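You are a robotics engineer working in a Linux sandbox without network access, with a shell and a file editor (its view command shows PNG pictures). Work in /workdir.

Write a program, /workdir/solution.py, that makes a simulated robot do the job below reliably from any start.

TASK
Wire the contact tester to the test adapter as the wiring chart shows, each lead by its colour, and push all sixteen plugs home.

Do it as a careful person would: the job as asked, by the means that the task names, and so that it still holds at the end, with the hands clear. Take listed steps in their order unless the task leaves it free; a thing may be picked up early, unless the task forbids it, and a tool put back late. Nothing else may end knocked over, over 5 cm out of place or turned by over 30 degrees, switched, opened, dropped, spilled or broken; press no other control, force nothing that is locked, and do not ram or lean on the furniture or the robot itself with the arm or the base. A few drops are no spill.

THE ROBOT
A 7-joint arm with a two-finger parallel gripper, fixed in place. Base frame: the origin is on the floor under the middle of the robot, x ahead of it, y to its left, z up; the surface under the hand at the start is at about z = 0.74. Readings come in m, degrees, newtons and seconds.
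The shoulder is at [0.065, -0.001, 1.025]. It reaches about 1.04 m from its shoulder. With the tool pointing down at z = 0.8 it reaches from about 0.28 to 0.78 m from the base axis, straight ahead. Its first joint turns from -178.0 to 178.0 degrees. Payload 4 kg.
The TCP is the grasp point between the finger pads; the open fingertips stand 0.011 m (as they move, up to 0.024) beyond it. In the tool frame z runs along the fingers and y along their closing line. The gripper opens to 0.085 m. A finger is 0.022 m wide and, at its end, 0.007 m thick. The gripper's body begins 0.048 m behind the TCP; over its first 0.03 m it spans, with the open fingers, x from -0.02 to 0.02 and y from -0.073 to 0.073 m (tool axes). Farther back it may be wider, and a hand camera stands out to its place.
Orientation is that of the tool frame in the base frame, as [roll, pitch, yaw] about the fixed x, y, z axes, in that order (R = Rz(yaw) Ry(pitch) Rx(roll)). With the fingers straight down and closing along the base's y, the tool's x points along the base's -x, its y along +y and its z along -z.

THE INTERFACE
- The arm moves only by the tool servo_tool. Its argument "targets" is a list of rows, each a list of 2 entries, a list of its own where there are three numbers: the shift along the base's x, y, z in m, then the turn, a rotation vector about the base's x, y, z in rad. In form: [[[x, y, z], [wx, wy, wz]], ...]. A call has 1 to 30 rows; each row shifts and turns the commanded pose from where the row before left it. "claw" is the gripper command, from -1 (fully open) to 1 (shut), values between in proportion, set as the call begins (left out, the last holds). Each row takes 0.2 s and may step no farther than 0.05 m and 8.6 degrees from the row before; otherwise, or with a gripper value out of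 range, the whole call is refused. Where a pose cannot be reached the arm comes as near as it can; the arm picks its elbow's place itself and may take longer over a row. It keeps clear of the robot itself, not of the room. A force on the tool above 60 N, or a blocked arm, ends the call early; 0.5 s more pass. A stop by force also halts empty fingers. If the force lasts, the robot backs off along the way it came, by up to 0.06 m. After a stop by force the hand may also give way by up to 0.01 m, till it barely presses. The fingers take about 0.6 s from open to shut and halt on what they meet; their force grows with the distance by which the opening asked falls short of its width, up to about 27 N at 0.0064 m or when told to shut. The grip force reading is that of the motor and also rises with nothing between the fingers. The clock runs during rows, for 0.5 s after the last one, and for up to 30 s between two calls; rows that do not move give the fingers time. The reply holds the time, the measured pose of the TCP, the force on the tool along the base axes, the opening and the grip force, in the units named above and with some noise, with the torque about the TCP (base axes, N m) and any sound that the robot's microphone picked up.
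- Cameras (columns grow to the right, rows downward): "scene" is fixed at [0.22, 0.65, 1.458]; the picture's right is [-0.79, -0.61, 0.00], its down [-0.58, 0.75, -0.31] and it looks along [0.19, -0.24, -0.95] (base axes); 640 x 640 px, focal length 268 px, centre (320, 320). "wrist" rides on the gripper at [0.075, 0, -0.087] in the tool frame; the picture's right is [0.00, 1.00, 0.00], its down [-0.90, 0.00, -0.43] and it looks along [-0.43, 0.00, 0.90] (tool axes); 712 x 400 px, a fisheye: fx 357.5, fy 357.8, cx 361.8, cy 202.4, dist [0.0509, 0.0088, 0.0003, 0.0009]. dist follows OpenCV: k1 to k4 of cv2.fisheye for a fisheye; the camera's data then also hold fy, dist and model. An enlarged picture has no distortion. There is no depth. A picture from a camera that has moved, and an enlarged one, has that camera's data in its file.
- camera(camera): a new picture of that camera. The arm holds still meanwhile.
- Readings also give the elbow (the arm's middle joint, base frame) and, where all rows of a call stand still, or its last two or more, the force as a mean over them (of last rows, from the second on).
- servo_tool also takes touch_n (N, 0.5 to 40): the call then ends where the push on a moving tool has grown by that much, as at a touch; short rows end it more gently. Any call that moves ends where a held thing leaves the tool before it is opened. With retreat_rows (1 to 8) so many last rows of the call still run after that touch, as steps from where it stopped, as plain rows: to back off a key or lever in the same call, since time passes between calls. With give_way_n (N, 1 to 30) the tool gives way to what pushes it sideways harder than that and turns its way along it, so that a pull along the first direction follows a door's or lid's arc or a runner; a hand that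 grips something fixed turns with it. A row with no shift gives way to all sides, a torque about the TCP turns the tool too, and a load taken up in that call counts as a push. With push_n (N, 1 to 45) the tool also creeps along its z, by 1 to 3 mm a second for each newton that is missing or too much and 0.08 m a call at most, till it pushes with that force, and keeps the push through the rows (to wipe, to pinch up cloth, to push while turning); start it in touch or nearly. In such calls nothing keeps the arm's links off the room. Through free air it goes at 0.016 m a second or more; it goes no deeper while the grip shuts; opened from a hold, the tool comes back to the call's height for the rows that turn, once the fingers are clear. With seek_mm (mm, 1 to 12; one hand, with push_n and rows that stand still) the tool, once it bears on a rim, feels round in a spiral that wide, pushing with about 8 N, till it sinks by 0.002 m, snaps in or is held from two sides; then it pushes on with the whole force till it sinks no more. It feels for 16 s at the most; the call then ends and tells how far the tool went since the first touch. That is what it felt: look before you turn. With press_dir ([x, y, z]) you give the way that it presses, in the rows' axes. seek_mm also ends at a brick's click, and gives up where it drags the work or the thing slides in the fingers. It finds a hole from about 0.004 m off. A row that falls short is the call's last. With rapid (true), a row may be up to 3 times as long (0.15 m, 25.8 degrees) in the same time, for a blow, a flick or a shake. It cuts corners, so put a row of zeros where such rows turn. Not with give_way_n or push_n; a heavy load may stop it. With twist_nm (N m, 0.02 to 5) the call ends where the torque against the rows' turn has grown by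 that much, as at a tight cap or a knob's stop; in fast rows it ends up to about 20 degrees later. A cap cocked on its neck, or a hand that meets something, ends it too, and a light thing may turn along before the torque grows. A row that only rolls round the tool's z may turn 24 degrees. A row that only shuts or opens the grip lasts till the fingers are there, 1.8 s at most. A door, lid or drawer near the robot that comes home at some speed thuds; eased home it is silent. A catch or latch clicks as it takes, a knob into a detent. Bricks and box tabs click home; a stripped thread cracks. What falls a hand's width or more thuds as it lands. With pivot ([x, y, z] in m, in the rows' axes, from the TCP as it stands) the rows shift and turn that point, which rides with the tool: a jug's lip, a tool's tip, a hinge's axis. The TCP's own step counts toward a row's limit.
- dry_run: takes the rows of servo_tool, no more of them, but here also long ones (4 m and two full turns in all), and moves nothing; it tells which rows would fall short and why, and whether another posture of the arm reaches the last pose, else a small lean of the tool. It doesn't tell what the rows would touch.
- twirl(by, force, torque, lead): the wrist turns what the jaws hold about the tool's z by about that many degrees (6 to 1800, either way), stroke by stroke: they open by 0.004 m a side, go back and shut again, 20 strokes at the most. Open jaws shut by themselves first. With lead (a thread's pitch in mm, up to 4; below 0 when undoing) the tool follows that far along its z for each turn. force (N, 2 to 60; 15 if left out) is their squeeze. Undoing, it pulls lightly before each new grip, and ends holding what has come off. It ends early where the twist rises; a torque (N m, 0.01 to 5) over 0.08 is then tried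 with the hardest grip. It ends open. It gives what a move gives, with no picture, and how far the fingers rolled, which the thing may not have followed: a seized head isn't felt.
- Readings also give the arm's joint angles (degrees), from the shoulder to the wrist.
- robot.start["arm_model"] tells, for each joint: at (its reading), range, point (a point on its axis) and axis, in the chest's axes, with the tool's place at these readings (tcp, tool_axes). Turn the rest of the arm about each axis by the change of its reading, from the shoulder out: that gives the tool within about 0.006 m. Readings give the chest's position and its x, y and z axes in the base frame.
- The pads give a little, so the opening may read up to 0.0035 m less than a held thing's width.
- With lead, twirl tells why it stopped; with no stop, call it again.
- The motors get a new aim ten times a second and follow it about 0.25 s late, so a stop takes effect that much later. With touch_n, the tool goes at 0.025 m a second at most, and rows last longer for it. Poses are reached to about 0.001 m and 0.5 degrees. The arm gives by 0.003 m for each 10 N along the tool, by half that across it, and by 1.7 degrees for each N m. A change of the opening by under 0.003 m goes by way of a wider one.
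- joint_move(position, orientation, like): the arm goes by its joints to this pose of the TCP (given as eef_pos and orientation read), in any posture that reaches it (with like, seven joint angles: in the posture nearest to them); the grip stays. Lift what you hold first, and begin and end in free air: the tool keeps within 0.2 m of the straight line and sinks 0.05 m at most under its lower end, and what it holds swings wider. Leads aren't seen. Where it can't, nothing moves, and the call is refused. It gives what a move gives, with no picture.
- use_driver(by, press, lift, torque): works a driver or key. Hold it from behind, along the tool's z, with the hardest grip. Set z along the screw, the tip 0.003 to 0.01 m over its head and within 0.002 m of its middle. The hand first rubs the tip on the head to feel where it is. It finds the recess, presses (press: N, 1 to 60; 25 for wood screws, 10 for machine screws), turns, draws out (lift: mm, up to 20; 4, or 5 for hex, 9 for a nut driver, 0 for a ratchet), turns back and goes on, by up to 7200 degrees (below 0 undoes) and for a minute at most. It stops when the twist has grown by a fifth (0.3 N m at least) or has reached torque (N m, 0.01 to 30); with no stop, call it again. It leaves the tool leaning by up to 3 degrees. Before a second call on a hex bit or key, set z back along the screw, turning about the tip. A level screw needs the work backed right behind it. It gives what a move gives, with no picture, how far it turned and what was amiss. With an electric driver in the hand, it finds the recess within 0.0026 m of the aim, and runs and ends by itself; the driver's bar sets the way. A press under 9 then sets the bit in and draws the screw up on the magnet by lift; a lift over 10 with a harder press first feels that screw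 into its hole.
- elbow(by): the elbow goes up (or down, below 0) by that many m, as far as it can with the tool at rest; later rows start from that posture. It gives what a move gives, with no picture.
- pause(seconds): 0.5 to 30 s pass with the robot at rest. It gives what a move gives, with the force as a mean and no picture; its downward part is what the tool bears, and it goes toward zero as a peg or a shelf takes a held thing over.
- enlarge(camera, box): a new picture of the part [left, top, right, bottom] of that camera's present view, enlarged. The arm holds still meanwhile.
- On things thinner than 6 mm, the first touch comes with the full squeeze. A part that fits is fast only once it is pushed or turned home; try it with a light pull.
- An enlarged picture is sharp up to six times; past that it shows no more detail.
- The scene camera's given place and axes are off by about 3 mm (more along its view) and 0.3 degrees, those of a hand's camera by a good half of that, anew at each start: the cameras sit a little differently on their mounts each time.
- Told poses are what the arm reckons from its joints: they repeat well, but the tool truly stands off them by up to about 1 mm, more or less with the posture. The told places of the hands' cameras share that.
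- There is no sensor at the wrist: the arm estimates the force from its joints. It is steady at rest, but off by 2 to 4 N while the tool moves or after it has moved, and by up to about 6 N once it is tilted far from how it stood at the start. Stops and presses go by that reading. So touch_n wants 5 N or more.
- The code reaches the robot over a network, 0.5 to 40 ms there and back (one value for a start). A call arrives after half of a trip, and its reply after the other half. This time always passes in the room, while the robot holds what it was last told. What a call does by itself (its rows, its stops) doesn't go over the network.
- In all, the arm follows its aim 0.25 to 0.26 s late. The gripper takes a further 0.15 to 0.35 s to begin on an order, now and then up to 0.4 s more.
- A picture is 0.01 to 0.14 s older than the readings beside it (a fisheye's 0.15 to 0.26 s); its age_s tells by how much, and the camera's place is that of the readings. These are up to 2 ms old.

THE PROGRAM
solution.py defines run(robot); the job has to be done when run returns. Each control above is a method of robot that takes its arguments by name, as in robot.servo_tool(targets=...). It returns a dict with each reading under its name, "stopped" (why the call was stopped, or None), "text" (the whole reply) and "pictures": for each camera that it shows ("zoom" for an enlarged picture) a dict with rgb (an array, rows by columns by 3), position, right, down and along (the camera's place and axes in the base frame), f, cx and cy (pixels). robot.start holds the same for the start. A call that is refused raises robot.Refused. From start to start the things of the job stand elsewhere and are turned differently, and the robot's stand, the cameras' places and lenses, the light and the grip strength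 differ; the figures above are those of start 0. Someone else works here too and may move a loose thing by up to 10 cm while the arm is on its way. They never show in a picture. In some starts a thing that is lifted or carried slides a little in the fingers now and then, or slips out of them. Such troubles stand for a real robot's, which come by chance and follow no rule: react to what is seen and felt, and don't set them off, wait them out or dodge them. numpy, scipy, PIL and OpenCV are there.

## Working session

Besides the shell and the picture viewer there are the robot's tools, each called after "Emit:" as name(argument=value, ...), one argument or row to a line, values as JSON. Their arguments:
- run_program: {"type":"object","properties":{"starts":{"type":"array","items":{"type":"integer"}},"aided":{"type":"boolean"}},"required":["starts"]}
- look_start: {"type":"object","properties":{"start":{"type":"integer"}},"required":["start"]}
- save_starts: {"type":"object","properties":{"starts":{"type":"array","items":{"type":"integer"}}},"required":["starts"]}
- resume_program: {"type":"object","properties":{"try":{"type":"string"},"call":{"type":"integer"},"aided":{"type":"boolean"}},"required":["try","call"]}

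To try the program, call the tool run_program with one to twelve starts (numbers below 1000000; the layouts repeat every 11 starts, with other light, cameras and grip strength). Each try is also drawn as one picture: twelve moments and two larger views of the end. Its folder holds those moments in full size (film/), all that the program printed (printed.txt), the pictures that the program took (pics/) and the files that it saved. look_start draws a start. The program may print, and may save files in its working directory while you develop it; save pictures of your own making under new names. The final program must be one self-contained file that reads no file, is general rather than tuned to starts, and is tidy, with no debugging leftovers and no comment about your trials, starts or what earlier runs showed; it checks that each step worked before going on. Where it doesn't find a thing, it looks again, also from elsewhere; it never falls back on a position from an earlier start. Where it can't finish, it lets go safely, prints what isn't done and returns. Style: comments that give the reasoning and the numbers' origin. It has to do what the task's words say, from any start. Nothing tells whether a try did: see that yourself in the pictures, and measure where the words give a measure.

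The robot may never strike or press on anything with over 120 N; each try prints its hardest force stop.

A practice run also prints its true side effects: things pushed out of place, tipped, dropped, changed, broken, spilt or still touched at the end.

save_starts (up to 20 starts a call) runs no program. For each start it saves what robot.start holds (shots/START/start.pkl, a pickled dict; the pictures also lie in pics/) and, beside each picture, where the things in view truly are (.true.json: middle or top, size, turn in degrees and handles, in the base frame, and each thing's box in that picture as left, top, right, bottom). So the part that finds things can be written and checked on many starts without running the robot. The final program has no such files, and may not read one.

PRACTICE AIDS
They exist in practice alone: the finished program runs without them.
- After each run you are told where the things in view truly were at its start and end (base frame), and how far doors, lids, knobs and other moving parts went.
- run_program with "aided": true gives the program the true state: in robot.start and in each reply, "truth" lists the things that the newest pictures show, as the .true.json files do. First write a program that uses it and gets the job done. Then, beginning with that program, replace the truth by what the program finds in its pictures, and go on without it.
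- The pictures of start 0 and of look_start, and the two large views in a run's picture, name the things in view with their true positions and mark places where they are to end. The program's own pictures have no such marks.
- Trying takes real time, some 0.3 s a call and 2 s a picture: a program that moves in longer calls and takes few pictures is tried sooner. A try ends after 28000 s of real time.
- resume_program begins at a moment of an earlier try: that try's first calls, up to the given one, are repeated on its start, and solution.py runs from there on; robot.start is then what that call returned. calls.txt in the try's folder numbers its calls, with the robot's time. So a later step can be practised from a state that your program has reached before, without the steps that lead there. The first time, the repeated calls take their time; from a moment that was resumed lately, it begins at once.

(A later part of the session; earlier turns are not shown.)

```bash
cd /workdir; cat src/10_base.py src/15_shapes.py src/20_arm.py
```

```text
import collections
import contextlib
import itertools

import cv2
import numpy as np
from scipy import ndimage
from scipy.optimize import least_squares, linear_sum_assignment
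from scipy.spatial.transform import Rotation

# ---------------------------------------------------------------------------
# The equipment. Lengths are in m, measured by triangulation in enlarged
# pictures. Bench frame: the origin is on the mat under socket 1, x runs along
# the socket rows toward the adapter, y toward the chart, z up.
# ---------------------------------------------------------------------------
EX, EY, UP = np.eye(3)
PANEL_Z = 0.050                     # top of both boxes
RING_R = 0.0095                     # coloured ring round a socket
SOCKETS = {name: np.array([0.042 * (i % 4) + 0.200 * (i // 8), -0.066 * (i % 8 // 4), PANEL_Z])
           for i, name in enumerate("12345678ABCDEFGH")}
PANEL_MIDDLE = np.mean(list(SOCKETS.values()), axis=0)
# The paints, as RGB in neutral light; the tester's rings show them in this order.
PAINTS = {"red": (200, 45, 45), "blue": (45, 85, 200), "yellow": (220, 190, 45),
          "green": (45, 150, 75), "white": (220, 222, 228), "black": (42, 42, 46),
          "orange": (230, 115, 45), "purple": (110, 55, 170)}


class Trouble(Exception):
    """A step didn't work; the caller may look again and repeat it."""


def unit(v):
    v = np.asarray(v, float)
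    return v / (np.linalg.norm(v, axis=-1, keepdims=True) + 1e-12)


def norm(v):
    return np.linalg.norm(v, axis=-1)


def dot(a, b):
    return np.sum(a * b, axis=-1)


def turn(vector):
    """Rotation matrix of a rotation vector."""
    return Rotation.from_rotvec(vector).as_matrix()


def turn_of(matrix):
    """Rotation vector of a rotation matrix."""
    return Rotation.from_matrix(matrix).as_rotvec()


def level(heading):
    """Level unit vector with this heading (degrees from x toward y)."""
    a = np.radians(heading)
    return np.stack([np.cos(a), np.sin(a), np.zeros_like(a)], axis=-1)


def heading_of(v):
    return np.degrees(np.arctan2(v[..., 1], v[..., 0]))


def wrap(degrees):
    return (degrees + 180) % 360 - 180


def tool_axes(heading, dip):
    """Tool axes (as columns) for fingers that point `dip` degrees below the level
    direction `heading` and close level. Below a dip of 90 the camera is on top."""
    h, d = level(heading), np.radians(dip)[..., None]
    x, z = h * np.sin(d) + UP * np.cos(d), h * np.cos(d) - UP * np.sin(d)
    return np.stack([x, np.cross(z, x), z], axis=-1)


def grid(*axes):
    """Every combination of the given values, one flat array for each axis."""
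    return [a.ravel() for a in np.meshgrid(*axes, indexing="ij")]


def sample(image, px):
    """Bilinear values of an image at pixel places (pixel centres lie at +0.5)."""
    flat = (px.reshape(-1, 2) - 0.5).astype(np.float32)
    count = len(flat)
    flat = np.pad(flat, ((0, -count % 1024), (0, 0))).reshape(-1, 1024, 2)  # remap limits a side
    out = cv2.remap(image, flat, None, cv2.INTER_LINEAR, borderMode=cv2.BORDER_CONSTANT)
    return out.reshape((-1,) + image.shape[2:])[:count].reshape(px.shape[:-1] + image.shape[2:])


def blur(image, sigma):
    return cv2.GaussianBlur(image.astype(np.float32), (0, 0), sigma)


class View:
    """A picture without distortion, and its camera (axes: right, down, along as columns)."""

    def __init__(self, picture, place, axes):
        self.rgb, self.f = picture["rgb"], picture["f"]
        self.centre = np.array([picture["cx"], picture["cy"]])
        self.place, self.axes = place, axes
        self.tool = None        # a wrist view's tool pose (place, axes) ...
        self.opening = None     # ... and finger opening
        self.known, self.neutral, self.paints = None, None, {}      # kept by paint_map

    def pixel(self, points):
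        q = (points - self.place) @ self.axes
        return self.centre + self.f * q[..., :2] / np.maximum(q[..., 2:], 1e-3)

    def ray(self, px):
        q = (np.asarray(px, float) - self.centre) / self.f
        return unit(np.concatenate([q, np.ones_like(q[..., :1])], axis=-1) @ self.axes.T)

    def at_height(self, px, z):
        ray = self.ray(px)
        return self.place + ray * ((z - self.place[2]) / ray[..., 2])[..., None]

    def inside(self, points, border=2):
        px = self.pixel(points)
        return np.all((px > border) & (px < np.array(self.rgb.shape[1::-1]) - border), axis=-1)

    def plan(self, xs, ys, z, image=None):
        """The picture (or a map of its size) laid on the level plane at height z."""
        x, y = np.meshgrid(xs, ys)
        points = np.stack([x, y, np.full_like(x, z)], axis=-1)
        return sample(self.rgb if image is None else image, self.pixel(points))


def told_pose(picture):
    """A camera's place and axes in the base frame, as the robot tells them."""
    axes = np.column_stack([picture[k] for k in ("right", "down", "along")])
    return np.array(picture["position"], float), Rotation.from_matrix(axes).as_matrix()


# ---------------------------------------------------------------------------
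# Shapes, for keeping clear. A box is (x0, y0, z0, x1, y1, z1).
# ---------------------------------------------------------------------------
BODY_HALF, BODY_SIDE, BODY_ROUND = 0.016, 0.0065, 0.003     # a plug's 32 x 13 x 13 mm body
PIN_END, TAIL_END = 0.034, -0.026   # along its axis, from the middle of the body
PIN_LENGTH = PIN_END - BODY_HALF
MAT = (-0.42, -0.20, -1.0, 0.75, 0.31, 0.0)
TESTER = (-0.027, -0.124, 0.0, 0.153, 0.096, PANEL_Z)
ADAPTER = (0.173, -0.124, 0.0, 0.353, 0.096, PANEL_Z)
FURNITURE = np.array([MAT, TESTER, ADAPTER,
                      (0.193, 0.030, 0.0, 0.333, 0.090, 0.070),     # the adapter's contact block
                      (-1.50, -0.25, -0.05, -0.44, 0.31, 0.10),     # the next bench and its trays
                      (-1.50, 0.29, -1.0, 1.50, 1.00, 2.0),         # wall behind, with its sill
                      (0.75, -2.00, -1.0, 1.50, 1.00, 2.0)])        # wall on the right
CHART_CORNER = np.array([-0.052, 0.115, 0.0])   # lower left
CHART_WIDTH, CHART_HEIGHT = 0.425, 0.31
CHART_UP = unit([0, 0.165, 0.26])
CORNERS = np.array(list(itertools.product((0, 3), (1, 4), (2, 5))))


def fingertip(opening):
    """How far the fingertips stand beyond the TCP: they swing on 57 mm links."""
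    return 0.024 - 0.057 + np.sqrt(0.057 ** 2 - (opening / 2 - 0.006) ** 2)


def finger_boxes(opening):
    """Pad, its backing and the linkage of both fingers, in the tool frame."""
    y, z = opening / 2, fingertip(opening)
    one = np.array([(-0.011, y, z - 0.038, 0.011, y + 0.007, z),
                    (-0.0075, y + 0.007, z - 0.038, 0.0075, y + 0.017, z - 0.009),
                    (-0.014, y, z - 0.058, 0.014, y + 0.030, z - 0.038),
                    (-0.020, y * 0.6 + 0.002, -0.06, 0.020, 0.064 + y * 0.25, z - 0.058)])
    return np.vstack([one, one[:, [0, 4, 2, 3, 1, 5]] * [1, -1, 1, 1, -1, 1]])


def hand_boxes(opening):
    return np.vstack([finger_boxes(opening),
                      [(-0.030, -0.070, -0.090, 0.030, 0.070, -0.060),      # knuckles
                       (-0.040, -0.040, -0.310, 0.040, 0.040, -0.090),      # body and wrist
                       (0.065, -0.014, -0.118, 0.097, 0.014, -0.087),       # camera
                       (-0.053, -0.016, -0.123, -0.030, 0.016, -0.084),     # block opposite it
                       (0.040, -0.046, -0.165, 0.082, 0.046, -0.140)]])     # the wrist's own module


def box_distance(points, boxes):
    """Distance from points to the nearest of some boxes; below 0 inside."""
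    nearest = np.inf
    for box in np.atleast_2d(boxes).astype(np.float32):
        x, y, z = (np.maximum(box[i] - points[..., i], points[..., i] - box[i + 3]) for i in range(3))
        outside = np.sqrt(sum(np.maximum(d, 0) ** 2 for d in (x, y, z)))
        nearest = np.minimum(nearest, outside + np.minimum(np.maximum(np.maximum(x, y), z), 0))
    return nearest


def room_at(points):
    """Distance from points to the fixed things. The chart may be loose, so it gets 1 cm more."""
    q = points - CHART_CORNER
    chart = np.maximum(q @ np.cross(EX, CHART_UP), abs(q[..., 0] - CHART_WIDTH / 2) - CHART_WIDTH / 2)
    return np.minimum(box_distance(points, FURNITURE), chart - 0.01)


def clearance(p, R, opening):
    """Room between the hand and the fixed things, for tool poses. The pads may come close;
    parts farther back are given a margin that grows to 2 cm."""
    points = np.vstack([np.column_stack(grid(*[
        np.linspace(box[i], box[i + 3], 2 + int((box[i + 3] - box[i]) / 0.036)) for i in range(3)]))
        for box in hand_boxes(opening)])
    margin = np.clip(-0.1 * points[:, 2], 0, 0.02)
    placed = p[..., None, :] + points @ np.swapaxes(R, -1, -2)
    return np.min(room_at(placed.astype(np.float32)) - margin, axis=-1)


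def crowding(p, R, boxes, points):
    """How many of the points lie in or within 1 mm of tool-frame boxes, for each tool pose."""
    counts = np.zeros(len(p))
    for i in range(0, len(p) if len(points) else 0, 200):
        local = ((points - p[i:i + 200, None]) @ R[i:i + 200]).astype(np.float32)
        counts[i:i + 200] = np.sum(box_distance(local, boxes) < 0.001, axis=1)
    return counts


# ---------------------------------------------------------------------------
# The arm, commanded in the bench frame
# ---------------------------------------------------------------------------
FULL_OPENING = 0.085
ROW_SHIFT, ROW_TURN = 0.045, 8.0    # just under the limits of a servo row


class Arm:
    def __init__(self, robot):
        self.robot = robot
        self.origin, self.frame = np.zeros(3), np.eye(3)    # the bench, in the base frame
        self.take(robot.start)
        self.heard = ""     # the sounds of the latest move
        # Rows count from the commanded pose, so that is kept beside the measured one.
        self.aim_base = self.pose_base
        self.lens = robot.start["pictures"]["wrist"]
        place, axes = told_pose(self.lens)
        p, R = self.pose_base
        self.told_mount = R.T @ (place - p), R.T @ axes     # wrist camera in the tool frame
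        self.mount = self.told_mount
        model = robot.start["arm_model"]
        joints = np.array(model["point"]) + robot.start["chest position"]
        self.shoulder_base = np.array([*joints[0, :2], joints[1, 2]])
        self.upper = norm(joints[3] - joints[1])
        self.fore = norm(joints[5] - joints[3])
        self.hand = norm(np.array(model["tcp"]) - model["point"][5])

    def take(self, reply):
        self.reply = reply
        self.pose_base = (np.array(reply["eef_pos"], float),
                          Rotation.from_euler("xyz", reply["orientation"], degrees=True).as_matrix())
        self.opening = reply["gripper_width"]
        self.joints = np.array(reply["joint angles"], float)

    def to_bench(self, p, R):
        return (p - self.origin) @ self.frame, self.frame.T @ R

    def to_base(self, p, R):
        return self.origin + self.frame @ p, self.frame @ R

    @property
    def pose(self):
        return self.to_bench(*self.pose_base)

    @property
    def aim(self):
        return self.to_bench(*self.aim_base)

    @property
    def shoulder(self):
        return (self.shoulder_base - self.origin) @ self.frame

    @property
    def force(self):
        return np.array(self.reply.get("mean force", self.reply["contact_force"])) @ self.frame

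    # ----- reach -----

    def posture(self, p, R):
        """For tool poses: the distance from shoulder to wrist, and the seven joint angles
        (degrees) with the elbow straight up and the wrist bent forward."""
        x, z = R[..., 0], R[..., 2]
        line = p - self.hand * z - self.shoulder
        reach, line = norm(line), unit(line)
        side = unit(np.cross(UP, line))
        lift, bend = (np.arccos(np.clip((reach ** 2 + a ** 2 - b ** 2) / (2 * reach * a), -1, 1))
                      for a, b in [(self.upper, self.fore), (self.fore, self.upper)])
        fore = line * np.cos(bend)[..., None] - np.cross(line, side) * np.sin(bend)[..., None]
        hinge = unit(np.cross(fore, z))
        return reach, np.degrees([
            np.radians(heading_of(line @ self.frame.T)), np.arccos(line[..., 2]) - lift,
            0 * reach, lift + bend,
            np.arctan2(dot(np.cross(hinge, side), fore), dot(side, hinge)),
            np.arccos(np.clip(dot(fore, z), -1, 1)),
            np.arctan2(dot(x, hinge), dot(x, np.cross(z, hinge)))])

    def ease(self, p, R):
        """How far tool poses stay inside the arm's range: below 0 is out of it, 1 is ample.
        A nearly straight wrist counts as out, because joints 5 and 7 whirl round there."""
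        reach, (*_, j5, j6, j7) = self.posture(p, R)
        return np.minimum.reduce([(self.upper + self.fore - 0.012 - reach) / 0.05,
                                  (reach - 0.27) / 0.05,    # the elbow's stop is at 0.245
                                  (112 - j6) / 15, (j6 - 15) / 15, (150 - abs(j5)) / 25,
                                  (160 - abs(j7)) / 25, np.ones_like(reach)])

    def lean_and_roll(self, p, R):
        """Splits an orientation into its lean from straight down (a rotation vector) and its
        heading, the latter unwrapped round the arm's own direction as joint 7 demands."""
        axis = np.cross(-UP, R[:, 2])
        lean = unit(axis) * np.arctan2(norm(axis), -R[2, 2])
        outward = 90 + wrap(heading_of(p - self.hand * R[:, 2] - self.shoulder) - 90)
        expected = outward + self.posture(p, R)[1][6]
        return lean, expected + wrap(heading_of(turn(-lean) @ R[:, 0]) - expected)

    def path(self, stations, point=(0, 0, 0), step=ROW_SHIFT, start=None):
        """Poses, a row apart, through the stations. `point` (tool frame) moves in straight
        lines, and the tool rolls the way round that spares joint 7 its stop."""
        poses = [start or self.aim]
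        for p1, R1 in stations:
            p0, R0 = poses[-1]
            (lean0, roll0), (lean1, roll1) = self.lean_and_roll(p0, R0), self.lean_and_roll(p1, R1)
            if norm(turn_of(R1 @ R0.T)) < 0.2:
                roll1 = roll0 + wrap(roll1 - roll0)
            angle = np.hypot(np.degrees(norm(lean1 - lean0)), roll1 - roll0)
            for count in itertools.count(max(1, int(max(norm(p1 - p0) / step, angle / ROW_TURN)))):
                t = np.linspace(0, 1, count + 1)[:, None]
                Rs = turn(lean0 + t * (lean1 - lean0)) @ tool_axes(
                    roll0 + t[:, 0] * (roll1 - roll0), np.full(count + 1, 90.0))
                ps = (1 - t) * (p0 + R0 @ point) + t * (p1 + R1 @ point) - Rs @ point
                turns = np.degrees(norm(turn_of(Rs[1:] @ Rs[:-1].transpose(0, 2, 1))))
                if norm(np.diff(ps, axis=0)).max() <= step * 1.05 and turns.max() <= ROW_TURN * 1.05:
                    break
            poses += list(zip(ps[1:], Rs[1:]))
        return poses[1:]

    def rows(self, poses):
        poses = [self.aim_base] + [self.to_base(*pose) for pose in poses]
        return [[(p1 - p0).tolist(), turn_of(R1 @ R0.T).tolist()]
                for (p0, R0), (p1, R1) in zip(poses, poses[1:])]

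    # ----- moving -----

    def astray(self):
        """How far the tool is from its commanded pose; a turn counts as at 10 cm from the axis."""
        (p, R), (aim_p, aim_R) = self.pose, self.aim
        return max(norm(p - aim_p), 0.1 * norm(turn_of(R @ aim_R.T)))

    def follow(self, poses, opening=None, rest=0, **options):
        """Runs through the poses and `rest` still rows. Returns why it stopped early, or None."""
        poses = list(poses) + [poses[-1] if len(poses) else self.aim] * rest
        if opening is not None:
            options["claw"] = float(np.clip(1 - 2 * opening / FULL_OPENING, -1, 1))
        self.heard = ""
        for first in range(0, len(poses), 30):
            part = poses[first:first + 30]
            self.take(self.robot.servo_tool(targets=self.rows(part), **options))
            self.heard += str(self.reply.get("heard", ""))
            self.aim_base = self.to_base(*part[-1])
            if self.reply["stopped"] or self.astray() > 0.025:      # more than any push bends it
                if not self.reply["stopped"]: log("SHORT", self.pose[0], self.aim[0], self.joints)  #D
                self.aim_base = self.pose_base
                return self.reply["stopped"] or "it fell short"
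        return None

    def travel(self, stations, point=(0, 0, 0), step=ROW_SHIFT, rest=1, **options):
        """Goes through free air. The arm lets its elbow sag sideways as the hand turns, so long
        ways go in stretches with the elbow raised again after each."""
        poses = self.path(stations, point, step)
        stretches = np.array_split(np.arange(len(poses)), -(-len(poses) // 14))
        for stretch in stretches:
            stopped = self.follow([poses[i] for i in stretch],
                                  rest=rest if stretch is stretches[-1] else 0, **options)
            if not stopped and self.astray() > 0.004:
                log("RESYNC", self.pose[0], self.aim[0], self.joints)  #D
                self.aim_base = self.pose_base      # a stop under load leaves the two out of step
                stopped = self.move(*poses[stretch[-1]])
            if not self.reply["stopped"] and abs(self.joints[2]) > 30 and self.pose[0][2] > 0.06:
                self.take(self.robot.elbow(by=0.3))
            if stopped or self.astray() > 0.007:
                self.aim_base = self.pose_base
                raise Trouble(f"the arm didn't get there ({stopped or 'it fell short'})")

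    def unload(self):
        """Brings the commanded pose back to the measured one, so that the arm stops pressing."""
        self.follow([self.pose])

    def move(self, p, R=None, step=ROW_SHIFT, **options):
        station = np.asarray(p, float), self.aim[1] if R is None else R
        return self.follow(self.path([station], step=step), **options)

    def grip(self, opening):
        self.follow([], opening=opening, rest=1)

    # ----- looking -----

    def wrist_view(self, picture):
        """Places a wrist picture by the tool's pose and the calibrated mount. The place that
        comes with a picture wanders by 3 mm against the tool's as the hand turns."""
        p, R = self.to_bench(*picture["tool"])
        view = View(picture, p + R @ self.mount[0], R @ self.mount[1])
        view.tool, view.opening = (p, R), self.opening
        return view

    def snap(self, target, size):
        """An enlarged wrist picture, `size` fisheye pixels wide, round a point."""
        p, R = self.pose
        q = ((target - p) @ R - self.mount[0]) @ self.mount[1]
        angle = np.arctan2(norm(q[:2]), q[2])
        px = unit(q[:2]) * self.lens["f"] * angle * (1 + self.lens["dist"][0] * angle ** 2)
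        px += self.lens["cx"], self.lens["cy"]
        limit = np.array(self.lens["rgb"].shape[1::-1]) - size
        left, top = np.clip(px - size / 2, 0, limit).astype(int).tolist()
        reply = self.robot.enlarge(camera="wrist", box=[left, top, left + size, top + size])
        return dict(reply["pictures"]["zoom"], tool=self.pose_base)

    def look(self, target, size=400):
        return self.wrist_view(self.snap(target, size))

    def viewpoint(self, target, distance, R, above=0.0):
        """The tool pose with axes R whose camera sees `target` from that distance, `above`
        degrees over the middle of its picture (the fingers fill the lower part)."""
        a = np.radians(above)
        sight = self.mount[1] @ [0, -np.sin(a), np.cos(a)]
        return target - R @ (self.mount[0] + distance * sight), R
```

```bash
cd /workdir; cat src/25_see.py src/30_bench.py src/35_chart.py
```

```text
# ---------------------------------------------------------------------------
# Fitting by edges and by colours
# ---------------------------------------------------------------------------
def climb(score, x, steps, halvings):
    """Pattern search for a maximum. `score` takes an array with a parameter set in each row."""
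    moves = np.array(list(itertools.product((0, -1, 1), repeat=len(x))))
    moves = moves[np.count_nonzero(moves, axis=1) <= 3] * np.asarray(steps)
    for _ in range(halvings + 1):
        for _ in range(12):
            values = score(x + moves)
            x = x + moves[values.argmax()]
            if values.argmax() == 0:
                break
        moves = moves / 2
    return x, values.max()


def edge_map(view, sigma):
    """Colour gradients, scaled so that a step by a tenth of the brightness gives about 1."""
    gy, gx = np.gradient(blur(np.log(view.rgb + 25.0), sigma), axis=(0, 1))
    gain = np.float32(25 * np.hypot(sigma, 1))
    return gx * gain, gy * gain


def edge_support(view, edges, points, normals):
    """0 to 1 for each point: is there an edge across this (unit) normal in the picture?"""
    px = view.pixel(points)
    n = unit(view.pixel(points + 0.0005 * normals) - px).astype(np.float32)
    gx, gy = sample(edges[0], px), sample(edges[1], px)
    across = norm(gx * n[..., :1] + gy * n[..., 1:])
    along = norm(gy * n[..., :1] - gx * n[..., 1:])
    strength = np.maximum(across - along, 0)
    return strength / (strength + 2)


def ramp(x, zero, one):
    return np.clip((x - zero) / (one - zero), 0, 1)


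def in_sight(view):
    """1 where a wrist picture shows the room, 0 where the fingers are in the way."""
    mask = np.ones(view.rgb.shape[:2], np.float32)
    p, R = view.tool
    for box in finger_boxes(view.opening):
        px = view.pixel(p + box[CORNERS] @ R.T)
        cv2.fillConvexPoly(mask, cv2.convexHull(px.astype(np.int32)), 0)
    return cv2.erode(mask, np.ones((7, 7)))


def balanced(view):
    """The picture in neutral light, judged by the bench's large surfaces of known colour."""
    surfaces = [((-0.40, -0.06), (-0.18, 0.28), 0, (107, 150, 154)),
                ((0.39, 0.72), (-0.18, 0.28), 0, (107, 150, 154)),
                ((-0.06, 0.39), (-0.19, -0.15), 0, (107, 150, 154)),
                ((-0.02, 0.145), (-0.11, 0.03), PANEL_Z, (218, 213, 199)),
                ((0.18, 0.345), (-0.11, 0.02), PANEL_Z, (160, 163, 177))]
    gains, weights = [np.zeros(3)], [1e-9]
    for xs, ys, z, colour in surfaces:
        points = np.column_stack(grid(np.arange(*xs, 0.004), np.arange(*ys, 0.004), [z]))
        px = view.pixel(points)
        px = px[sample(view.known, px) > 0.99]
        if len(px) > 10:
            gains.append(np.log(colour / (np.median(sample(view.rgb, px), axis=0) + 0.5)))
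            weights.append(float(len(px)) ** 2)
    return blur(view.rgb, 0.8) * np.exp(np.average(gains, 0, weights)).astype(np.float32)


def paint_map(view, colour):
    """0 to 1 for each pixel: is it of this lead's colour? The plugs' sheen adds white, which
    leaves the hue as it is, so hue decides; white and black are the greyless extremes."""
    if not view.paints:
        view.known = in_sight(view)
        view.neutral = balanced(view)
    if colour not in view.paints:
        hue, saturation, value = cv2.split(cv2.cvtColor(view.neutral, cv2.COLOR_RGB2HSV))
        red, _, blue = cv2.split(blur(view.neutral, 1) + 1)
        if colour == "white":       # the tester is cream: 9 % less blue than red
            fit = ramp(value, 120, 145) * ramp(saturation, 0.2, 0.13) * ramp(blue / red, 0.935, 0.965)
        elif colour == "black":     # grey on top; its flanks mirror the mat, but darker than shadows
            across = int(0.022 * view.f / view.place[2])
            shade = value / (cv2.morphologyEx(value, cv2.MORPH_CLOSE, np.ones((across, across))) + 1)
            fit = np.maximum(ramp(value, 120, 100) * ramp(saturation, 0.17, 0.1),
                             ramp(value, 110, 90) * ramp(saturation, 0.5, 0.4) * ramp(shade, 0.58, 0.48))
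        else:
            low, high, pale = {"red": (-22, 10, 0.35), "orange": (12, 35, 0.45),
                               "yellow": (38, 68, 0.45), "green": (105, 162, 0.28),
                               "blue": (208, 242, 0.33), "purple": (250, 300, 0.28)}[colour]
            off = abs(wrap(hue - (low + high) / 2)) - (high - low) / 2
            fit = ramp(off, 2, -2) * ramp(saturation, pale - 0.06, pale + 0.06) * ramp(value, 35, 55)
        view.paints[colour] = (fit * view.known).astype(np.float32)
    return view.paints[colour]


# ---------------------------------------------------------------------------
# Finding the bench and calibrating the wrist camera on its sockets
# ---------------------------------------------------------------------------
MAT_HEIGHT = 0.74       # "about", says the job; the calibration refines it


def find_panel(picture):
    """The bench's origin and frame, to about 1 cm, from the pattern of the sixteen rings in
    a scene picture."""
    cell, half = 0.003, 66      # a ring is 6 cells wide; the pattern fits in 132 cells

    def spots(rgb):
        light = np.log(rgb.astype(np.float32) + 15)
        return np.clip(blur(light, 1) - blur(light, 3.5), -0.25, 0.25)

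    xs, ys = np.arange(-0.4, 1.1, cell), np.arange(-1.0, 1.0, cell)     # the arm's reach
    seen = spots(View(picture, *told_pose(picture)).plan(xs, ys, MAT_HEIGHT + PANEL_Z))

    def match(heading):
        frame = turn(np.radians(heading) * UP)
        pattern = np.full((2 * half, 2 * half, 3), (190, 190, 180), np.uint8)
        for socket, paint in zip(SOCKETS.values(), list(PAINTS.values()) + [(80, 80, 78)] * 8):
            at = ((frame @ (socket - PANEL_MIDDLE))[:2] / cell + half) * 16
            cv2.circle(pattern, at.astype(int).tolist(), int(RING_R / cell * 16), paint, -1,
                       cv2.LINE_AA, 4)
        _, score, _, (i, j) = cv2.minMaxLoc(cv2.matchTemplate(seen, spots(pattern), cv2.TM_CCORR))
        middle = np.array([xs[i + half], ys[j + half], MAT_HEIGHT + PANEL_Z])
        return score, heading, middle - frame @ PANEL_MIDDLE, frame

    rough = max(match(heading) for heading in range(-180, 180, 3))[1]
    return max(match(rough + d) for d in np.arange(-2, 2.1, 0.5))[2:]


def find_ring(view, near, search):
    """The pixel of the socket whose ring lies within `search` of a point, or None."""
    cell = 0.00025
    offsets = np.arange(-round((search + 0.012) / cell), round((search + 0.012) / cell) + 1) * cell
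    if not view.inside(near + level(np.arange(0, 360, 45.0)) * (search + 0.012)).all():
        return None
    patch = blur(np.log(view.plan(near[0] + offsets, near[1] + offsets, near[2]) + 20.0), 1)
    gy, gx = np.gradient(patch, axis=(0, 1))
    # Edge directions as doubled angles, so that light-to-dark and dark-to-light count alike.
    edges = np.sum((gx + 1j * gy) ** 2, axis=2)
    edges /= abs(edges) + 0.03 ** 2
    around = np.add.outer(1j * np.arange(-47, 48), np.arange(-47, 48)) * cell
    weight = np.exp(-((abs(around) - RING_R) / 0.0005) ** 2)
    circle = weight / weight.sum() * np.exp(2j * np.angle(around))
    fit = cv2.matchTemplate(*[np.dstack([a.real, a.imag]).astype(np.float32)
                              for a in (edges, circle)], cv2.TM_CCORR)
    if fit.max() < 0.55:        # under about three quarters of the rim are in sight
        return None
    j, i = ndimage.center_of_mass(np.maximum(fit - 0.8 * fit.max(), 0))
    return view.pixel(near + [offsets[47] + i * cell, offsets[47] + j * cell, 0])


def camera_by_fingers(pictures, mount):
    """The camera's place in the tool frame, from the grey flanks of the wide open finger pads.
    They lie at x = 11 mm, from 1.6 to 6.5 mm behind the gripping faces, and are 37.5 mm long."""
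    tip, face = fingertip(FULL_OPENING), 0.04265
    marks = [((0.011, side * (face + y), tip - z), EY) for side in (-1, 1)
             for y in (0.0016, 0.0065) for z in np.linspace(0.008, 0.035, 6)]
    marks += [((0.011, side * (face + y), tip - z), UP) for side in (-1, 1)
              for y in np.linspace(0.0022, 0.006, 4) for z in (0.0047, 0.0375)]
    points, normals = np.array(marks).transpose(1, 0, 2)
    views = [View(picture, *mount) for picture in pictures]

    def scorer(sigma):
        maps = [edge_map(view, sigma) for view in views]
        # An edge's normal in the picture is square to the edge and to the line of sight.
        across = unit(np.cross(np.cross(normals, EX), points - mount[0]))
        return lambda x: np.mean([edge_support(view, edges, points - x[:, None], across).mean(axis=1)
                                  for view, edges in zip(views, maps)], axis=0)

    tries = np.column_stack(grid(*[np.arange(-0.006, 0.0061, 0.0005)] * 3))
    shift, value = climb(scorer(1.0), tries[scorer(2.0)(tries).argmax()], [0.0003] * 3, 3)
    log("fingers", mount[0], mount[0] + shift, value)  #D
    return mount[0] + shift


def adjust(arm, sightings):
    """Fits the bench's pose and the camera's aim to sightings (picture, socket, pixel). Each
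    picture may be off a little by itself, as the arm is. Returns the median error in pixels."""
    origin, frame = arm.origin, arm.frame
    pictures = {id(picture): picture for picture, _, _ in sightings}

    def errors(x):
        arm.origin, arm.frame = origin + x[:3], turn(x[3] * UP) @ frame
        arm.mount = arm.mount[0], turn(x[4:7]) @ arm.told_mount[1]
        views = {key: arm.wrist_view(picture) for key, picture in pictures.items()}
        offsets = dict(zip(pictures, x[7:].reshape(-1, 3)))
        misses = [views[id(picture)].pixel(socket + offsets[id(picture)]) - px
                  for picture, socket, px in sightings]
        # Weighed against a pixel: 0.2 degrees of the told aim, 0.7 mm of the told place.
        return np.concatenate([*misses, x[4:7] / 0.0035, x[7:] / 0.0007])

    best = least_squares(errors, np.zeros(7 + 3 * len(pictures)), x_scale=0.001, loss="soft_l1").x
    log("   offs", (best[4:] * 1000).round(1))  #D
    return np.median(norm(errors(best)[:2 * len(sightings)].reshape(-1, 2)))


def calibrate(arm, scene):
    """Sets the arm's bench frame and camera mount from views of the sockets."""
    arm.origin, arm.frame = find_panel(scene)
    sightings, pictures = [], []
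    for heading, dip in [(140, 75), (90, 72), (40, 75)]:
        arm.travel([arm.viewpoint(PANEL_MIDDLE, 0.32, tool_axes(heading, dip), above=6)],
                   opening=FULL_OPENING, rest=2)
        pictures.append(arm.snap(PANEL_MIDDLE, 400))
        view = arm.wrist_view(pictures[-1])
        search = 0.005 if sightings else 0.018
        found = [(pictures[-1], socket, find_ring(view, socket, search)) for socket in SOCKETS.values()]
        sightings += [sighting for sighting in found if sighting[2] is not None]
        if len(sightings) < 8:
            raise Trouble("the sockets aren't where the scene camera suggested")
        adjust(arm, sightings)
    arm.mount = camera_by_fingers(pictures, arm.mount), arm.mount[1]
    error = adjust(arm, sightings)
    log("calib", len(sightings), error, arm.origin, heading_of(arm.frame[:, 0]), arm.shoulder)  #D
    if len(sightings) < 24 or error > 1.5:
        raise Trouble("the wrist camera's views of the sockets don't agree")


# ---------------------------------------------------------------------------
# Reading the chart: two columns of four lines, each with digit, colour bar and letter
# ---------------------------------------------------------------------------
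DIGIT_SHAPES = """
..#######  .+#####..  .+#####..  ..+#####.  +#######+  .+#####+.  #########  .+#####+.
#########  ####+####  ####.###+  ..######.  +###++++.  ####.###+  +++++####  ####+####
...+#####  ###+.+###  ###..+###  ..######.  +###++...  ###..+##+  .....###+  ###..+###
...+#####  .++..####  ....####.  .##+.###.  +#######+  ###+.++..  ....###+.  +#######+
....#####  ....###+.  ....####.  .##..###.  +##+.+###  #########  ...####..  +#######+
....#####  ..+####..  +++..+###  ###..###.  +++..+###  ###+.+###  ..####...  ###..+###
....#####  .####....  ###..+###  #########  ###+.+###  ###..+###  .+###....  ###..+###
....#####  .####++++  ####+####  #########  ####+###+  ####+###+  .####....  ####+####
....#####  +########  .+#####..  .....###.  .+#####+.  .+#####+.  .###+....  .+#####+."""
LETTER_SHAPES = """
.+#####..  ########.  .+#####+.  ########.  #########  #########  .+#####+.  ###...###
.######+.  ###+.####  ####+####  ####+####  #####++++  #####++++  ####+####  ###+.+###
.###.###.  ###+.+###  ###+.+###  ###+.+###  ####+....  ####+....  ###+.+###  ###+.+###
.###.###.  ########.  ###+..+++  ###+..###  #####+++.  ########+  ###+.....  #########
+##+.###.  ########.  ###+.....  ###+..###  #########  #########  ###+.####  #########
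+##+.###.  ###+.+###  ###+..###  ###+.+###  ####+....  ####+....  ###+.+###  ###+.+###
########+  ###+.+###  ###+.+###  ###+.+###  ####.....  ####+....  ###..+###  ###+.+###
###+.+###  ####+####  ####+####  ####+###+  ####+++++  ####+....  ####+####  ###+.+###
###...###  #######+.  .+#####+.  ########.  #########  ####+....  .+####+##  ###+..###"""


def best_order(misfits, limit):
    """Gives each row its own column, as every socket and every lead appears once on the chart."""
    rows, columns = linear_sum_assignment(misfits)
    log("chart", misfits[rows, columns].round(3), np.sort(misfits, axis=1)[:, 1].round(3))  #D
    if misfits[rows, columns].max() > limit:
        raise Trouble("the chart can't be read")
    return columns


def read_glyphs(ink, boxes, shapes):
    shapes = np.array([[[".+#".index(c) / 2 for c in word] for word in line.split()]
                       for line in shapes.strip().splitlines()]).transpose(1, 0, 2)
    glyphs = np.array([cv2.resize(ink[y:y + h, x:x + w], (9, 9), interpolation=cv2.INTER_AREA)
                       for x, y, w, h in boxes])
    return best_order(np.mean((glyphs[:, None] - shapes) ** 2, axis=(2, 3)), 0.1)


def read_chart(view):
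    """The two sockets of each lead, by its colour."""
    across, up = np.meshgrid(np.arange(-0.02, CHART_WIDTH + 0.02, 0.0005),
                             np.arange(CHART_HEIGHT, 0.03, -0.0005))
    points = CHART_CORNER + across[..., None] * EX + up[..., None] * CHART_UP
    sheet = blur(sample(view.rgb, view.pixel(points)), 1)
    sheet /= cv2.morphologyEx(sheet, cv2.MORPH_CLOSE, np.ones((45, 45))) + 1    # the paper becomes 1
    ink = ((sheet.max(axis=2) < 0.55) & view.inside(points, 5)).astype(np.float32)
    # The sockets' names are the only print that is about 20 mm wide and 38 mm tall, and they
    # stand in columns of four.
    boxes = [tuple(box[:4]) for box in cv2.connectedComponentsWithStats(ink.astype(np.uint8))[2]
             if 20 < box[2] < 54 and 64 < box[3] < 90]
    middles = np.array([x + w / 2 for x, _, w, _ in boxes])
    boxes = sorted(box for box, x in zip(boxes, middles) if np.sum(abs(middles - x) < 25) == 4)
    if len(boxes) != 16:
        raise Trouble("the chart isn't wholly in sight")
    columns = [sorted(boxes[i:i + 4], key=lambda box: box[1]) for i in range(0, 16, 4)]
    digits, letters = columns[0] + columns[2], columns[1] + columns[3]
    bars = np.array([sheet[y + h * 3 // 4, x + w + 40:end - 40].mean(axis=0)
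                     for (x, y, w, h), (end, *_) in zip(digits, letters)])
    colours = best_order(norm(bars[:, None] - np.array(list(PAINTS.values())) / 220), 0.35)
    return {list(PAINTS)[c]: ("12345678"[d], "ABCDEFGH"[a]) for c, d, a in zip(
        colours, read_glyphs(ink, digits, DIGIT_SHAPES), read_glyphs(ink, letters, LETTER_SHAPES))}
```

```bash
cd /workdir; cat src/40_plugs.py
```

```text
# ---------------------------------------------------------------------------
# Plugs in pictures
# ---------------------------------------------------------------------------
class Plug:
    """The middle of a plug's body, and the unit vector toward its pin."""

    def __init__(self, centre, axis, score=0.0):
        self.centre, self.axis, self.score = centre, axis, score

    def at(self, s):
        return self.centre + s * self.axis

    def gripped(self, p, R):
        """Its pose in the frame of a tool whose pads have centred it."""
        return Plug((self.centre - p) @ R * [1, 0, 1], unit(self.axis @ R * [1, 0, 1]))

    def distance(self, points):
        q = points - self.centre
        return norm(q - np.clip(q @ self.axis, TAIL_END, PIN_END)[..., None] * self.axis)

    def __repr__(self): return "Plug(%s h%.0f up%.0f s%.2f)" % ((self.centre * 1000).round(1), heading_of(self.axis), np.degrees(np.arcsin(self.axis[2])), self.score)  #D


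def score_of(plug):
    return plug.score


def probes(along, across):
    return np.array([(*s, side * w, side * d) for s in along for w, d in across for side in (-1, 1)])


# Where a plug's outline must (True) and mustn't show its colour. A place is given along the
# axis and across it, each as (multiple of the body's apparent half size, metres added).
OUTLINE = [(True, probes([(-0.6, 0), (-0.2, 0), (0.2, 0), (0.6, 0)], [(1, -0.0012), (0.3, 0)])),
           (False, probes([(-0.6, 0), (-0.2, 0), (0.2, 0), (0.6, 0)], [(1, 0.0014)])),
           (True, probes([(1, -0.0015), (-1, 0.002)], [(0.5, 0)])),
           (False, probes([(1, 0.0015), (1, 0.004)], [(0, 0.0034)])),       # beside the pin
           (True, probes([(0, -0.021), (0, -0.024)], [(0, 0.002)])),        # the tail
           (False, probes([(-1, -0.003), (-1, -0.007)], [(0, 0.006)])),
           (True, probes([(0, -0.029), (0, -0.032), (0, -0.036)], [(0, 0)]))]   # the wire


def plug_scorer(views, colour):
    """A function of centres and axes that tells how well (0 to 1) the views show such a plug."""
    maps = [np.dstack([blur(paint_map(view, colour), 0.0006 * view.f / view.place[2]), view.known])
            for view in views]
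    table = np.vstack([places for _, places in OUTLINE])
    cuts = np.cumsum([0] + [len(places) for _, places in OUTLINE[:-1]])
    wanted = np.array([present for present, _ in OUTLINE])

    def score(centres, axes, least_views=2):
        total, count = 0.0, 0.0
        side = unit(np.cross(UP + 1e-3 * EX, axes))     # plugs come to rest on a flat
        for view, image in zip(views, maps):
            sight = unit(centres - view.place)
            across = np.cross(axes, sight)
            sine, across = np.maximum(norm(across), 0.3), unit(across)
            width = BODY_ROUND + (BODY_SIDE - BODY_ROUND) * (
                abs(dot(across, side)) + abs(dot(across, np.cross(axes, side))))
            length = BODY_HALF - BODY_ROUND + (
                BODY_ROUND + (width - BODY_ROUND) * abs(dot(axes, sight))) / sine
            s = table[:, 0] * length[:, None] + table[:, 1]
            w = table[:, 2] * width[:, None] + table[:, 3]
            points = centres[:, None] + s[..., None] * axes[:, None] + w[..., None] * across[:, None]
            seen = sample(image, view.pixel(points))
            sums = np.add.reduceat(seen, cuts, axis=1)
            share = np.minimum((sums[..., 0] + 0.05) / (sums[..., 1] + 0.1), 1)
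            fit = np.prod(0.1 + 0.9 * np.where(wanted, share, 1 - share), axis=1) ** 0.5
            weight = ramp(seen[..., 1].mean(axis=1), 0.7, 0.9)
            total, count = total + weight * np.log(fit), count + weight
        return np.exp(total / (count + 1e-6)) * ramp(count, least_views - 1, least_views)

    return score


def sunk(centres, axes):
    """How deep plugs in these poses would stick in the fixed things."""
    s, radius = np.array([(PIN_END, 0.001), (0.012, BODY_SIDE), (-0.012, BODY_SIDE), (TAIL_END, 0.002)]).T
    return np.max(radius - room_at(centres[:, None] + s[:, None] * axes[:, None]), axis=1)


def refine_plug(score, plug, reach=0.002):
    """The best pose near a guess. Height and tilt show only weakly from above, and pin up looks
    much like pin down. So what is usual wins a close call: lying flat, else hanging pin down."""
    def fit(axis):
        side = unit(np.cross(UP + 1e-3 * EX, axis))
        swings = np.array([side, np.cross(axis, side)])

        def merit(x):
            centres, axes = x[:, :3], unit(axis + x[:, 3:] @ swings)
            return (score(centres, axes) * ramp(sunk(centres, axes), 0.012, 0.001)
                    - 0.15 * np.maximum(axes[:, 2], 0))

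        x, value = climb(merit, np.append(plug.centre, [0, 0]), [reach, reach, 2 * reach, 0.1, 0.2], 3)
        return Plug(x[:3], unit(axis + x[3:] @ swings), value)

    plug = max(fit(plug.axis), fit(unit(level(heading_of(plug.axis)) - 0.6 * UP)), key=score_of)
    z = BODY_SIDE + PANEL_Z * (plug.centre[2] > PANEL_Z)
    if abs(plug.centre[2] - z) < 0.01 and abs(plug.axis[2]) < 0.6:
        x, value = climb(lambda x: score(np.insert(x[:, :2], 2, z, axis=1), level(x[:, 2])),
                         np.append(plug.centre[:2], heading_of(plug.axis)), [reach, reach, 6], 3)
        if value > plug.score - 0.05:
            return Plug(np.append(x[:2], z), level(x[2]), value)
    return plug


def find_plugs(views, colour):
    """The loose plugs of a colour that two or more views show, in any pose, the best first."""
    score, guesses = plug_scorer(views, colour), []
    view = views[0]
    mask = cv2.morphologyEx((paint_map(view, colour) > 0.5).astype(np.uint8), cv2.MORPH_CLOSE,
                            np.ones((3, 3)))
    depth = cv2.distanceTransform(mask, cv2.DIST_L2, 5)
    scale = view.f * abs(view.axes[2, 2]) / view.place[2]   # pixels per metre on the mat
    # A plug is a patch too thick for a wire and too thin for a box or the chart.
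    thick = (depth > 0.0033 * scale) & (ndimage.maximum_filter(depth, int(0.016 * scale)) < 0.014 * scale)
    peaks = blur(depth * thick, 0.005 * scale)
    rows, columns = np.nonzero(thick & (peaks == ndimage.maximum_filter(peaks, int(0.012 * scale))))
    heading, rise = grid(np.arange(0, 360, 12.0), np.radians([-80, -60, -40, -20, 0, 20, 45]))
    axes = np.tile(level(heading) * np.cos(rise)[:, None] + UP * np.sin(rise)[:, None], (4, 1))
    shifts = np.repeat([-0.006, -0.002, 0.002, 0.006], len(heading))[:, None] * axes
    solid = [blur(paint_map(v, colour), 0.003 * scale) + 0.6 * (1 - v.known) for v in views[1:]]
    spots = np.column_stack([columns, rows]) + 0.5
    for spot in spots[np.unique(spots // (0.006 * scale), axis=0, return_index=True)[1]]:
        line = view.at_height(spot, np.arange(-0.3, 0.14, 0.003))
        agree = np.mean([sample(image, v.pixel(line)) for v, image in zip(views[1:], solid)], axis=0)
        agree *= room_at(line) > -0.003
        tops = np.nonzero((agree == ndimage.maximum_filter(agree, 9)) & (agree > 0.55))[0]
        for centre in line[tops[np.argsort(-agree[tops])[:3]]]:
            values = score(centre + shifts, axes) * ramp(sunk(centre + shifts, axes), 0.016, 0.005)
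            best = values.argmax()
            guesses.append(Plug(centre + shifts[best], axes[best], values[best]))
    guesses = sorted(guesses, key=score_of, reverse=True)[:12]
    found, plugs = [refine_plug(score, guess) for guess in guesses if guess.score > 0.15], []
    for plug in sorted(found, key=score_of, reverse=True):
        # A patch in a picture can belong to one plug only.
        if plug.score > 0.4 and all(norm(v.pixel(plug.centre) - v.pixel(other.centre)) > 0.008 * scale
                                    for other in plugs for v in views):
            plugs.append(plug)
    return plugs


class Clutter:
    """Points of the wires and of the plugs that lie on the mat. Only what all views show in the
    same place counts, which leaves out wires in the air."""

    def __init__(self, views):
        xs, ys = np.arange(MAT[0], MAT[3], 0.0015), np.arange(MAT[1], MAT[4], 0.0015)
        leads = [np.max([paint_map(view, colour) for colour in PAINTS], axis=0) for view in views]

        def lying(z, grow):
            known = np.array([view.plan(xs, ys, z, view.known) > 0.99 for view in views])
            lead = np.array([cv2.dilate(view.plan(xs, ys, z, image), np.ones((grow, grow))) > 0.5
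                             for view, image in zip(views, leads)])
            return (np.all(lead | ~known, axis=0) & known.any(axis=0)).astype(np.uint8)

        def points(mask, z):
            j, i = np.nonzero(mask[::2, ::2])
            found = np.column_stack([xs[2 * i], ys[2 * j], np.full(len(i), z)])
            return found[room_at(found + 0.01 * UP) > 0.002]

        disc = cv2.getStructuringElement(cv2.MORPH_ELLIPSE, (7, 7))
        self.wires = points(lying(0.002, 2), 0.003)
        bodies = cv2.morphologyEx(lying(BODY_SIDE, 1), cv2.MORPH_OPEN, disc)
        self.plugs = points(bodies, 2 * BODY_SIDE - 0.001)

    def around(self, plug):
        """Wire points and plug points, without those of this plug and of its wire's start."""
        stub = Plug(plug.at(-0.03), plug.axis)
        return [points[(plug.distance(points) > 0.0105) & (stub.distance(points) > 0.007)]
                for points in (self.wires, self.plugs)]


def pitched(pitch):
    """Tool-frame unit vector, `pitch` degrees from the tool's z toward its x."""
    return level(pitch)[..., [1, 2, 0]]


def pitch_of(held):
    return np.degrees(np.arctan2(held.axis[0], held.axis[2]))


def outline_of(*parts):
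    """Parts of a plug's outline, as points on spheres: (along the axis, radius, bearing from the
    pin, share of the body's flats, weight)."""
    end = BODY_HALF - BODY_ROUND
    halves = {
        "pin": [(PIN_END - 0.0016, 0.0015, b, 0, 3) for b in (8, 25, 45)]
        + [(s, 0.0019, 90, 0, 1) for s in (0.025, 0.0275, 0.030)],
        "ends": [(end, BODY_ROUND, 0.01, share, 3) for share in (0.4, 0.7, 1)]
        + [(np.sign(90 - b) * end, BODY_ROUND, b, 1, 2) for b in (20, 45, 130, 150)],
        "flanks": [(s, BODY_ROUND, 90, 1, 1) for s in np.linspace(-0.01, 0.01, 5)],
        "tail": [(s, np.interp(s, (TAIL_END, -BODY_HALF), (0.00275, 0.0045)), 100, 0, 1.5)
                 for s in (-0.0205, -0.0225, -0.0245)]}
    half = np.vstack([halves[part] for part in parts])
    return np.vstack([half, half * [1, 1, -1, 1, 1]]).T[..., None]


def outline_scorer(view, edges, outline):
    """A function that tells how much (0 to 1) of a plug's outline the view shows. It takes centres,
    axes and how far (degrees) the flats are rolled from facing along `facing`."""
    s, radius, bearing, share, weight = outline
    ahead, aside = np.cos(np.radians(bearing)), np.sin(np.radians(bearing))

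    def score(centres, axes, roll, facing):
        centre, axis = centres[:, None], axes[:, None]
        sight = unit(centre + s * axis - view.place)
        across = unit(np.cross(sight, axis))
        normals = ahead * np.cross(across, sight) + aside * across
        toward = unit(np.cross(facing, axis))
        side = np.cross(axis, toward)
        flats = [np.cos(a) * toward + np.sin(a) * side for a in np.radians([roll, roll + 90])]
        corner = (BODY_SIDE - BODY_ROUND) * sum(np.sign(dot(normals, n))[..., None] * n for n in flats)
        corner = (share > 0) * (corner - (1 - share) * dot(corner, side)[..., None] * side)
        points = centre + s * axis + corner + radius * normals
        return edge_support(view, edges, points, normals) @ weight[:, 0] / weight.sum()

    return score


def held_scorer(view, sharpness):
    """Like outline_scorer, for a plug between the pads (they hide its flanks), with poses in the
    tool frame and edges blurred by `sharpness` (m)."""
    p, R = view.tool
    edges = edge_map(view, sharpness * view.f / norm(p + 0.02 * R[:, 2] - view.place))
    score = outline_scorer(view, edges, outline_of("pin", "ends", "tail"))
    return lambda centres, axes, roll: score(p + centres @ R.T, axes @ R.T, roll, R[:, 1])


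def measure_held(view, guess, play):
    """The pose of the held plug in the tool frame. The pads leave it two shifts and a swivel;
    the place of its tip and the apparent lengths of pin and body fix these. `play` scales how
    far from the guess it is sought: 1 is 5 mm and 8 degrees."""
    p, R = view.tool
    eye, start = (view.place - p) @ R, guess.at(PIN_END)
    away = unit((start - eye) * [1, 0, 1])
    doubt = np.array([0.012, 0.004, 8, 0.003, 0.2]) * play
    coarse, fine = held_scorer(view, 0.00035), held_scorer(view, 0.00013)

    def pose(x):
        tip = start + x[:, :1] * np.cross(EY, away) + x[:, 1:2] * away + x[:, 3:4] * EY
        axis = unit(pitched(pitch_of(guess) + x[:, 2]) + (guess.axis[1] + x[:, 4:]) * EY)
        return tip - PIN_END * axis, axis

    def merit(score, roll):
        return lambda x: score(*pose(x), roll) - 0.02 * norm(x / doubt) ** 2

    tries = np.column_stack(grid(*[np.arange(-round(n * play), round(n * play) + 1) * step for n, step
                                   in [(10, 0.0005), (2, 0.002), (3, 2.5)]], [0], [0]))
    results = []
    for roll in rolls(view.opening):
        for x in tries[np.argsort(-merit(coarse, roll)(tries))[:6]]:
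            x, _ = climb(merit(coarse, roll), x, [0.0002, 0.0007, 1.2, 0.0003, 0.01], 0)
            results.append(climb(merit(fine, roll), x, [0.0001, 0.0005, 0.9, 0.0001, 0.004], 2))
    x, value = max(results, key=lambda result: result[1])
    return Plug(*(a[0] for a in pose(x[None])), value)


def rolls(opening):
    """How far a plug may be turned from lying flat against the pads, if it holds them so far apart."""
    width = (opening / 2 - BODY_ROUND) / (BODY_SIDE - BODY_ROUND)
    roll = 45 - np.degrees(np.arccos(np.clip(width, 1, np.sqrt(2)) / np.sqrt(2)))
    return (roll, -roll) if roll > 10 else (0,)


def search_held(view):
    """The pose of a plug that may sit anywhere between the pads."""
    x, z, pitch = grid(np.arange(-0.02, 0.02, 0.0008), np.arange(0.004, 0.034, 0.004), np.arange(-10, 125, 4.0))
    centres, axes = np.column_stack([x, 0 * x, z]), pitched(pitch)
    values = held_scorer(view, 0.00045)(centres, axes, rolls(view.opening)[0])
    bests = [np.argmax(values * (pitch // 27 == band)) for band in np.unique(pitch // 27)]
    return max((measure_held(view, Plug(centres[i], axes[i]), 0.8) for i in bests), key=score_of)


def wire_across(view, socket):
    """Does a wire cross the bare panel round a socket's ring? The held pin hides the far side."""
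    edges = edge_map(view, 0.0003 * view.f / norm(socket - view.place))
    px = view.pixel(socket + (RING_R + 0.002) * level(heading_of(view.place - socket) + np.arange(-150, 151)))
    return np.hypot(*(norm(sample(gradient, px)) for gradient in edges)).max() > 3.5


GAPS = np.arange(-0.001, 0.014, 0.00025)    # under a standing plug; it pops out at about 11 mm
HOME_GAP = 0.0011       # a close view is good to 0.3 mm; a pinched wire leaves 2 mm or more


def seat_profile(view, socket, play):
    """How well a view shows a plug standing in a socket with each of the GAPS under its body, and
    how well it shows the ring. The plug is measured against that ring, which is sought within
    `play`, so that the camera's own error drops out."""
    edges = edge_map(view, max(0.8, 0.0002 * view.f / norm(socket - view.place)))
    toward = unit((view.place - socket) * [1, 1, 0])
    aside = np.cross(UP, toward)
    rim = level(heading_of(toward) + np.arange(-120, 121, 8.0))     # the plug hides the rest

    def ring(shifts):
        centres = socket + np.insert(shifts, 2, 0, axis=1)[:, None]
        return (edge_support(view, edges, centres + RING_R * rim, rim).mean(axis=1)
                - 0.1 * (norm(shifts) / play) ** 2)

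    shifts = np.column_stack(grid(*[np.arange(-play, play, 0.0004)] * 2))
    shift, ring_fit = climb(ring, shifts[ring(shifts).argmax()], [0.0002] * 2, 1)
    gap, sway = grid(GAPS, [-0.0004, -0.0002, 0, 0.0002, 0.0004])
    centres = socket + np.append(shift, BODY_HALF) + gap[:, None] * UP + sway[:, None] * aside
    score = outline_scorer(view, edges, outline_of("ends", "flanks", "tail"))
    fits = [score(centres, 0 * centres - UP, roll, aside) for roll in (0, 8, -8, 18, -18, 30, -30, 45)]
    seat_profile.last = shift  #D
    return np.max(fits, axis=0).reshape(len(GAPS), -1).max(axis=1), ring_fit


def standing_gap(views, socket, colour):
    """The gap under the plug of this colour in a socket, or None if the views show too little of
    it. A view counts as far as it is from the side and shows ring, outline and colour."""
    total, evidence = 0.0, 0.0
    for view in views:
        upper = view.pixel(socket + np.linspace(0.02, 0.04, 5)[:, None] * UP)
        weight = (ramp(sample(paint_map(view, colour), upper).mean(), 0.1, 0.5)
                  * ramp(norm(unit(socket - view.place)[:2]), 0.35, 0.6)
                  * sample(view.known, view.pixel(socket[None]))[0])
        if weight > 0:
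            profile, ring_fit = seat_profile(view, socket, 0.003)
            weight *= ramp(ring_fit, 0.45, 0.65) * ramp(profile.max(), 0.4, 0.55)
            total, evidence = total + weight * profile, evidence + weight
    return GAPS[np.argmax(total)] if evidence > 1.1 else None
```

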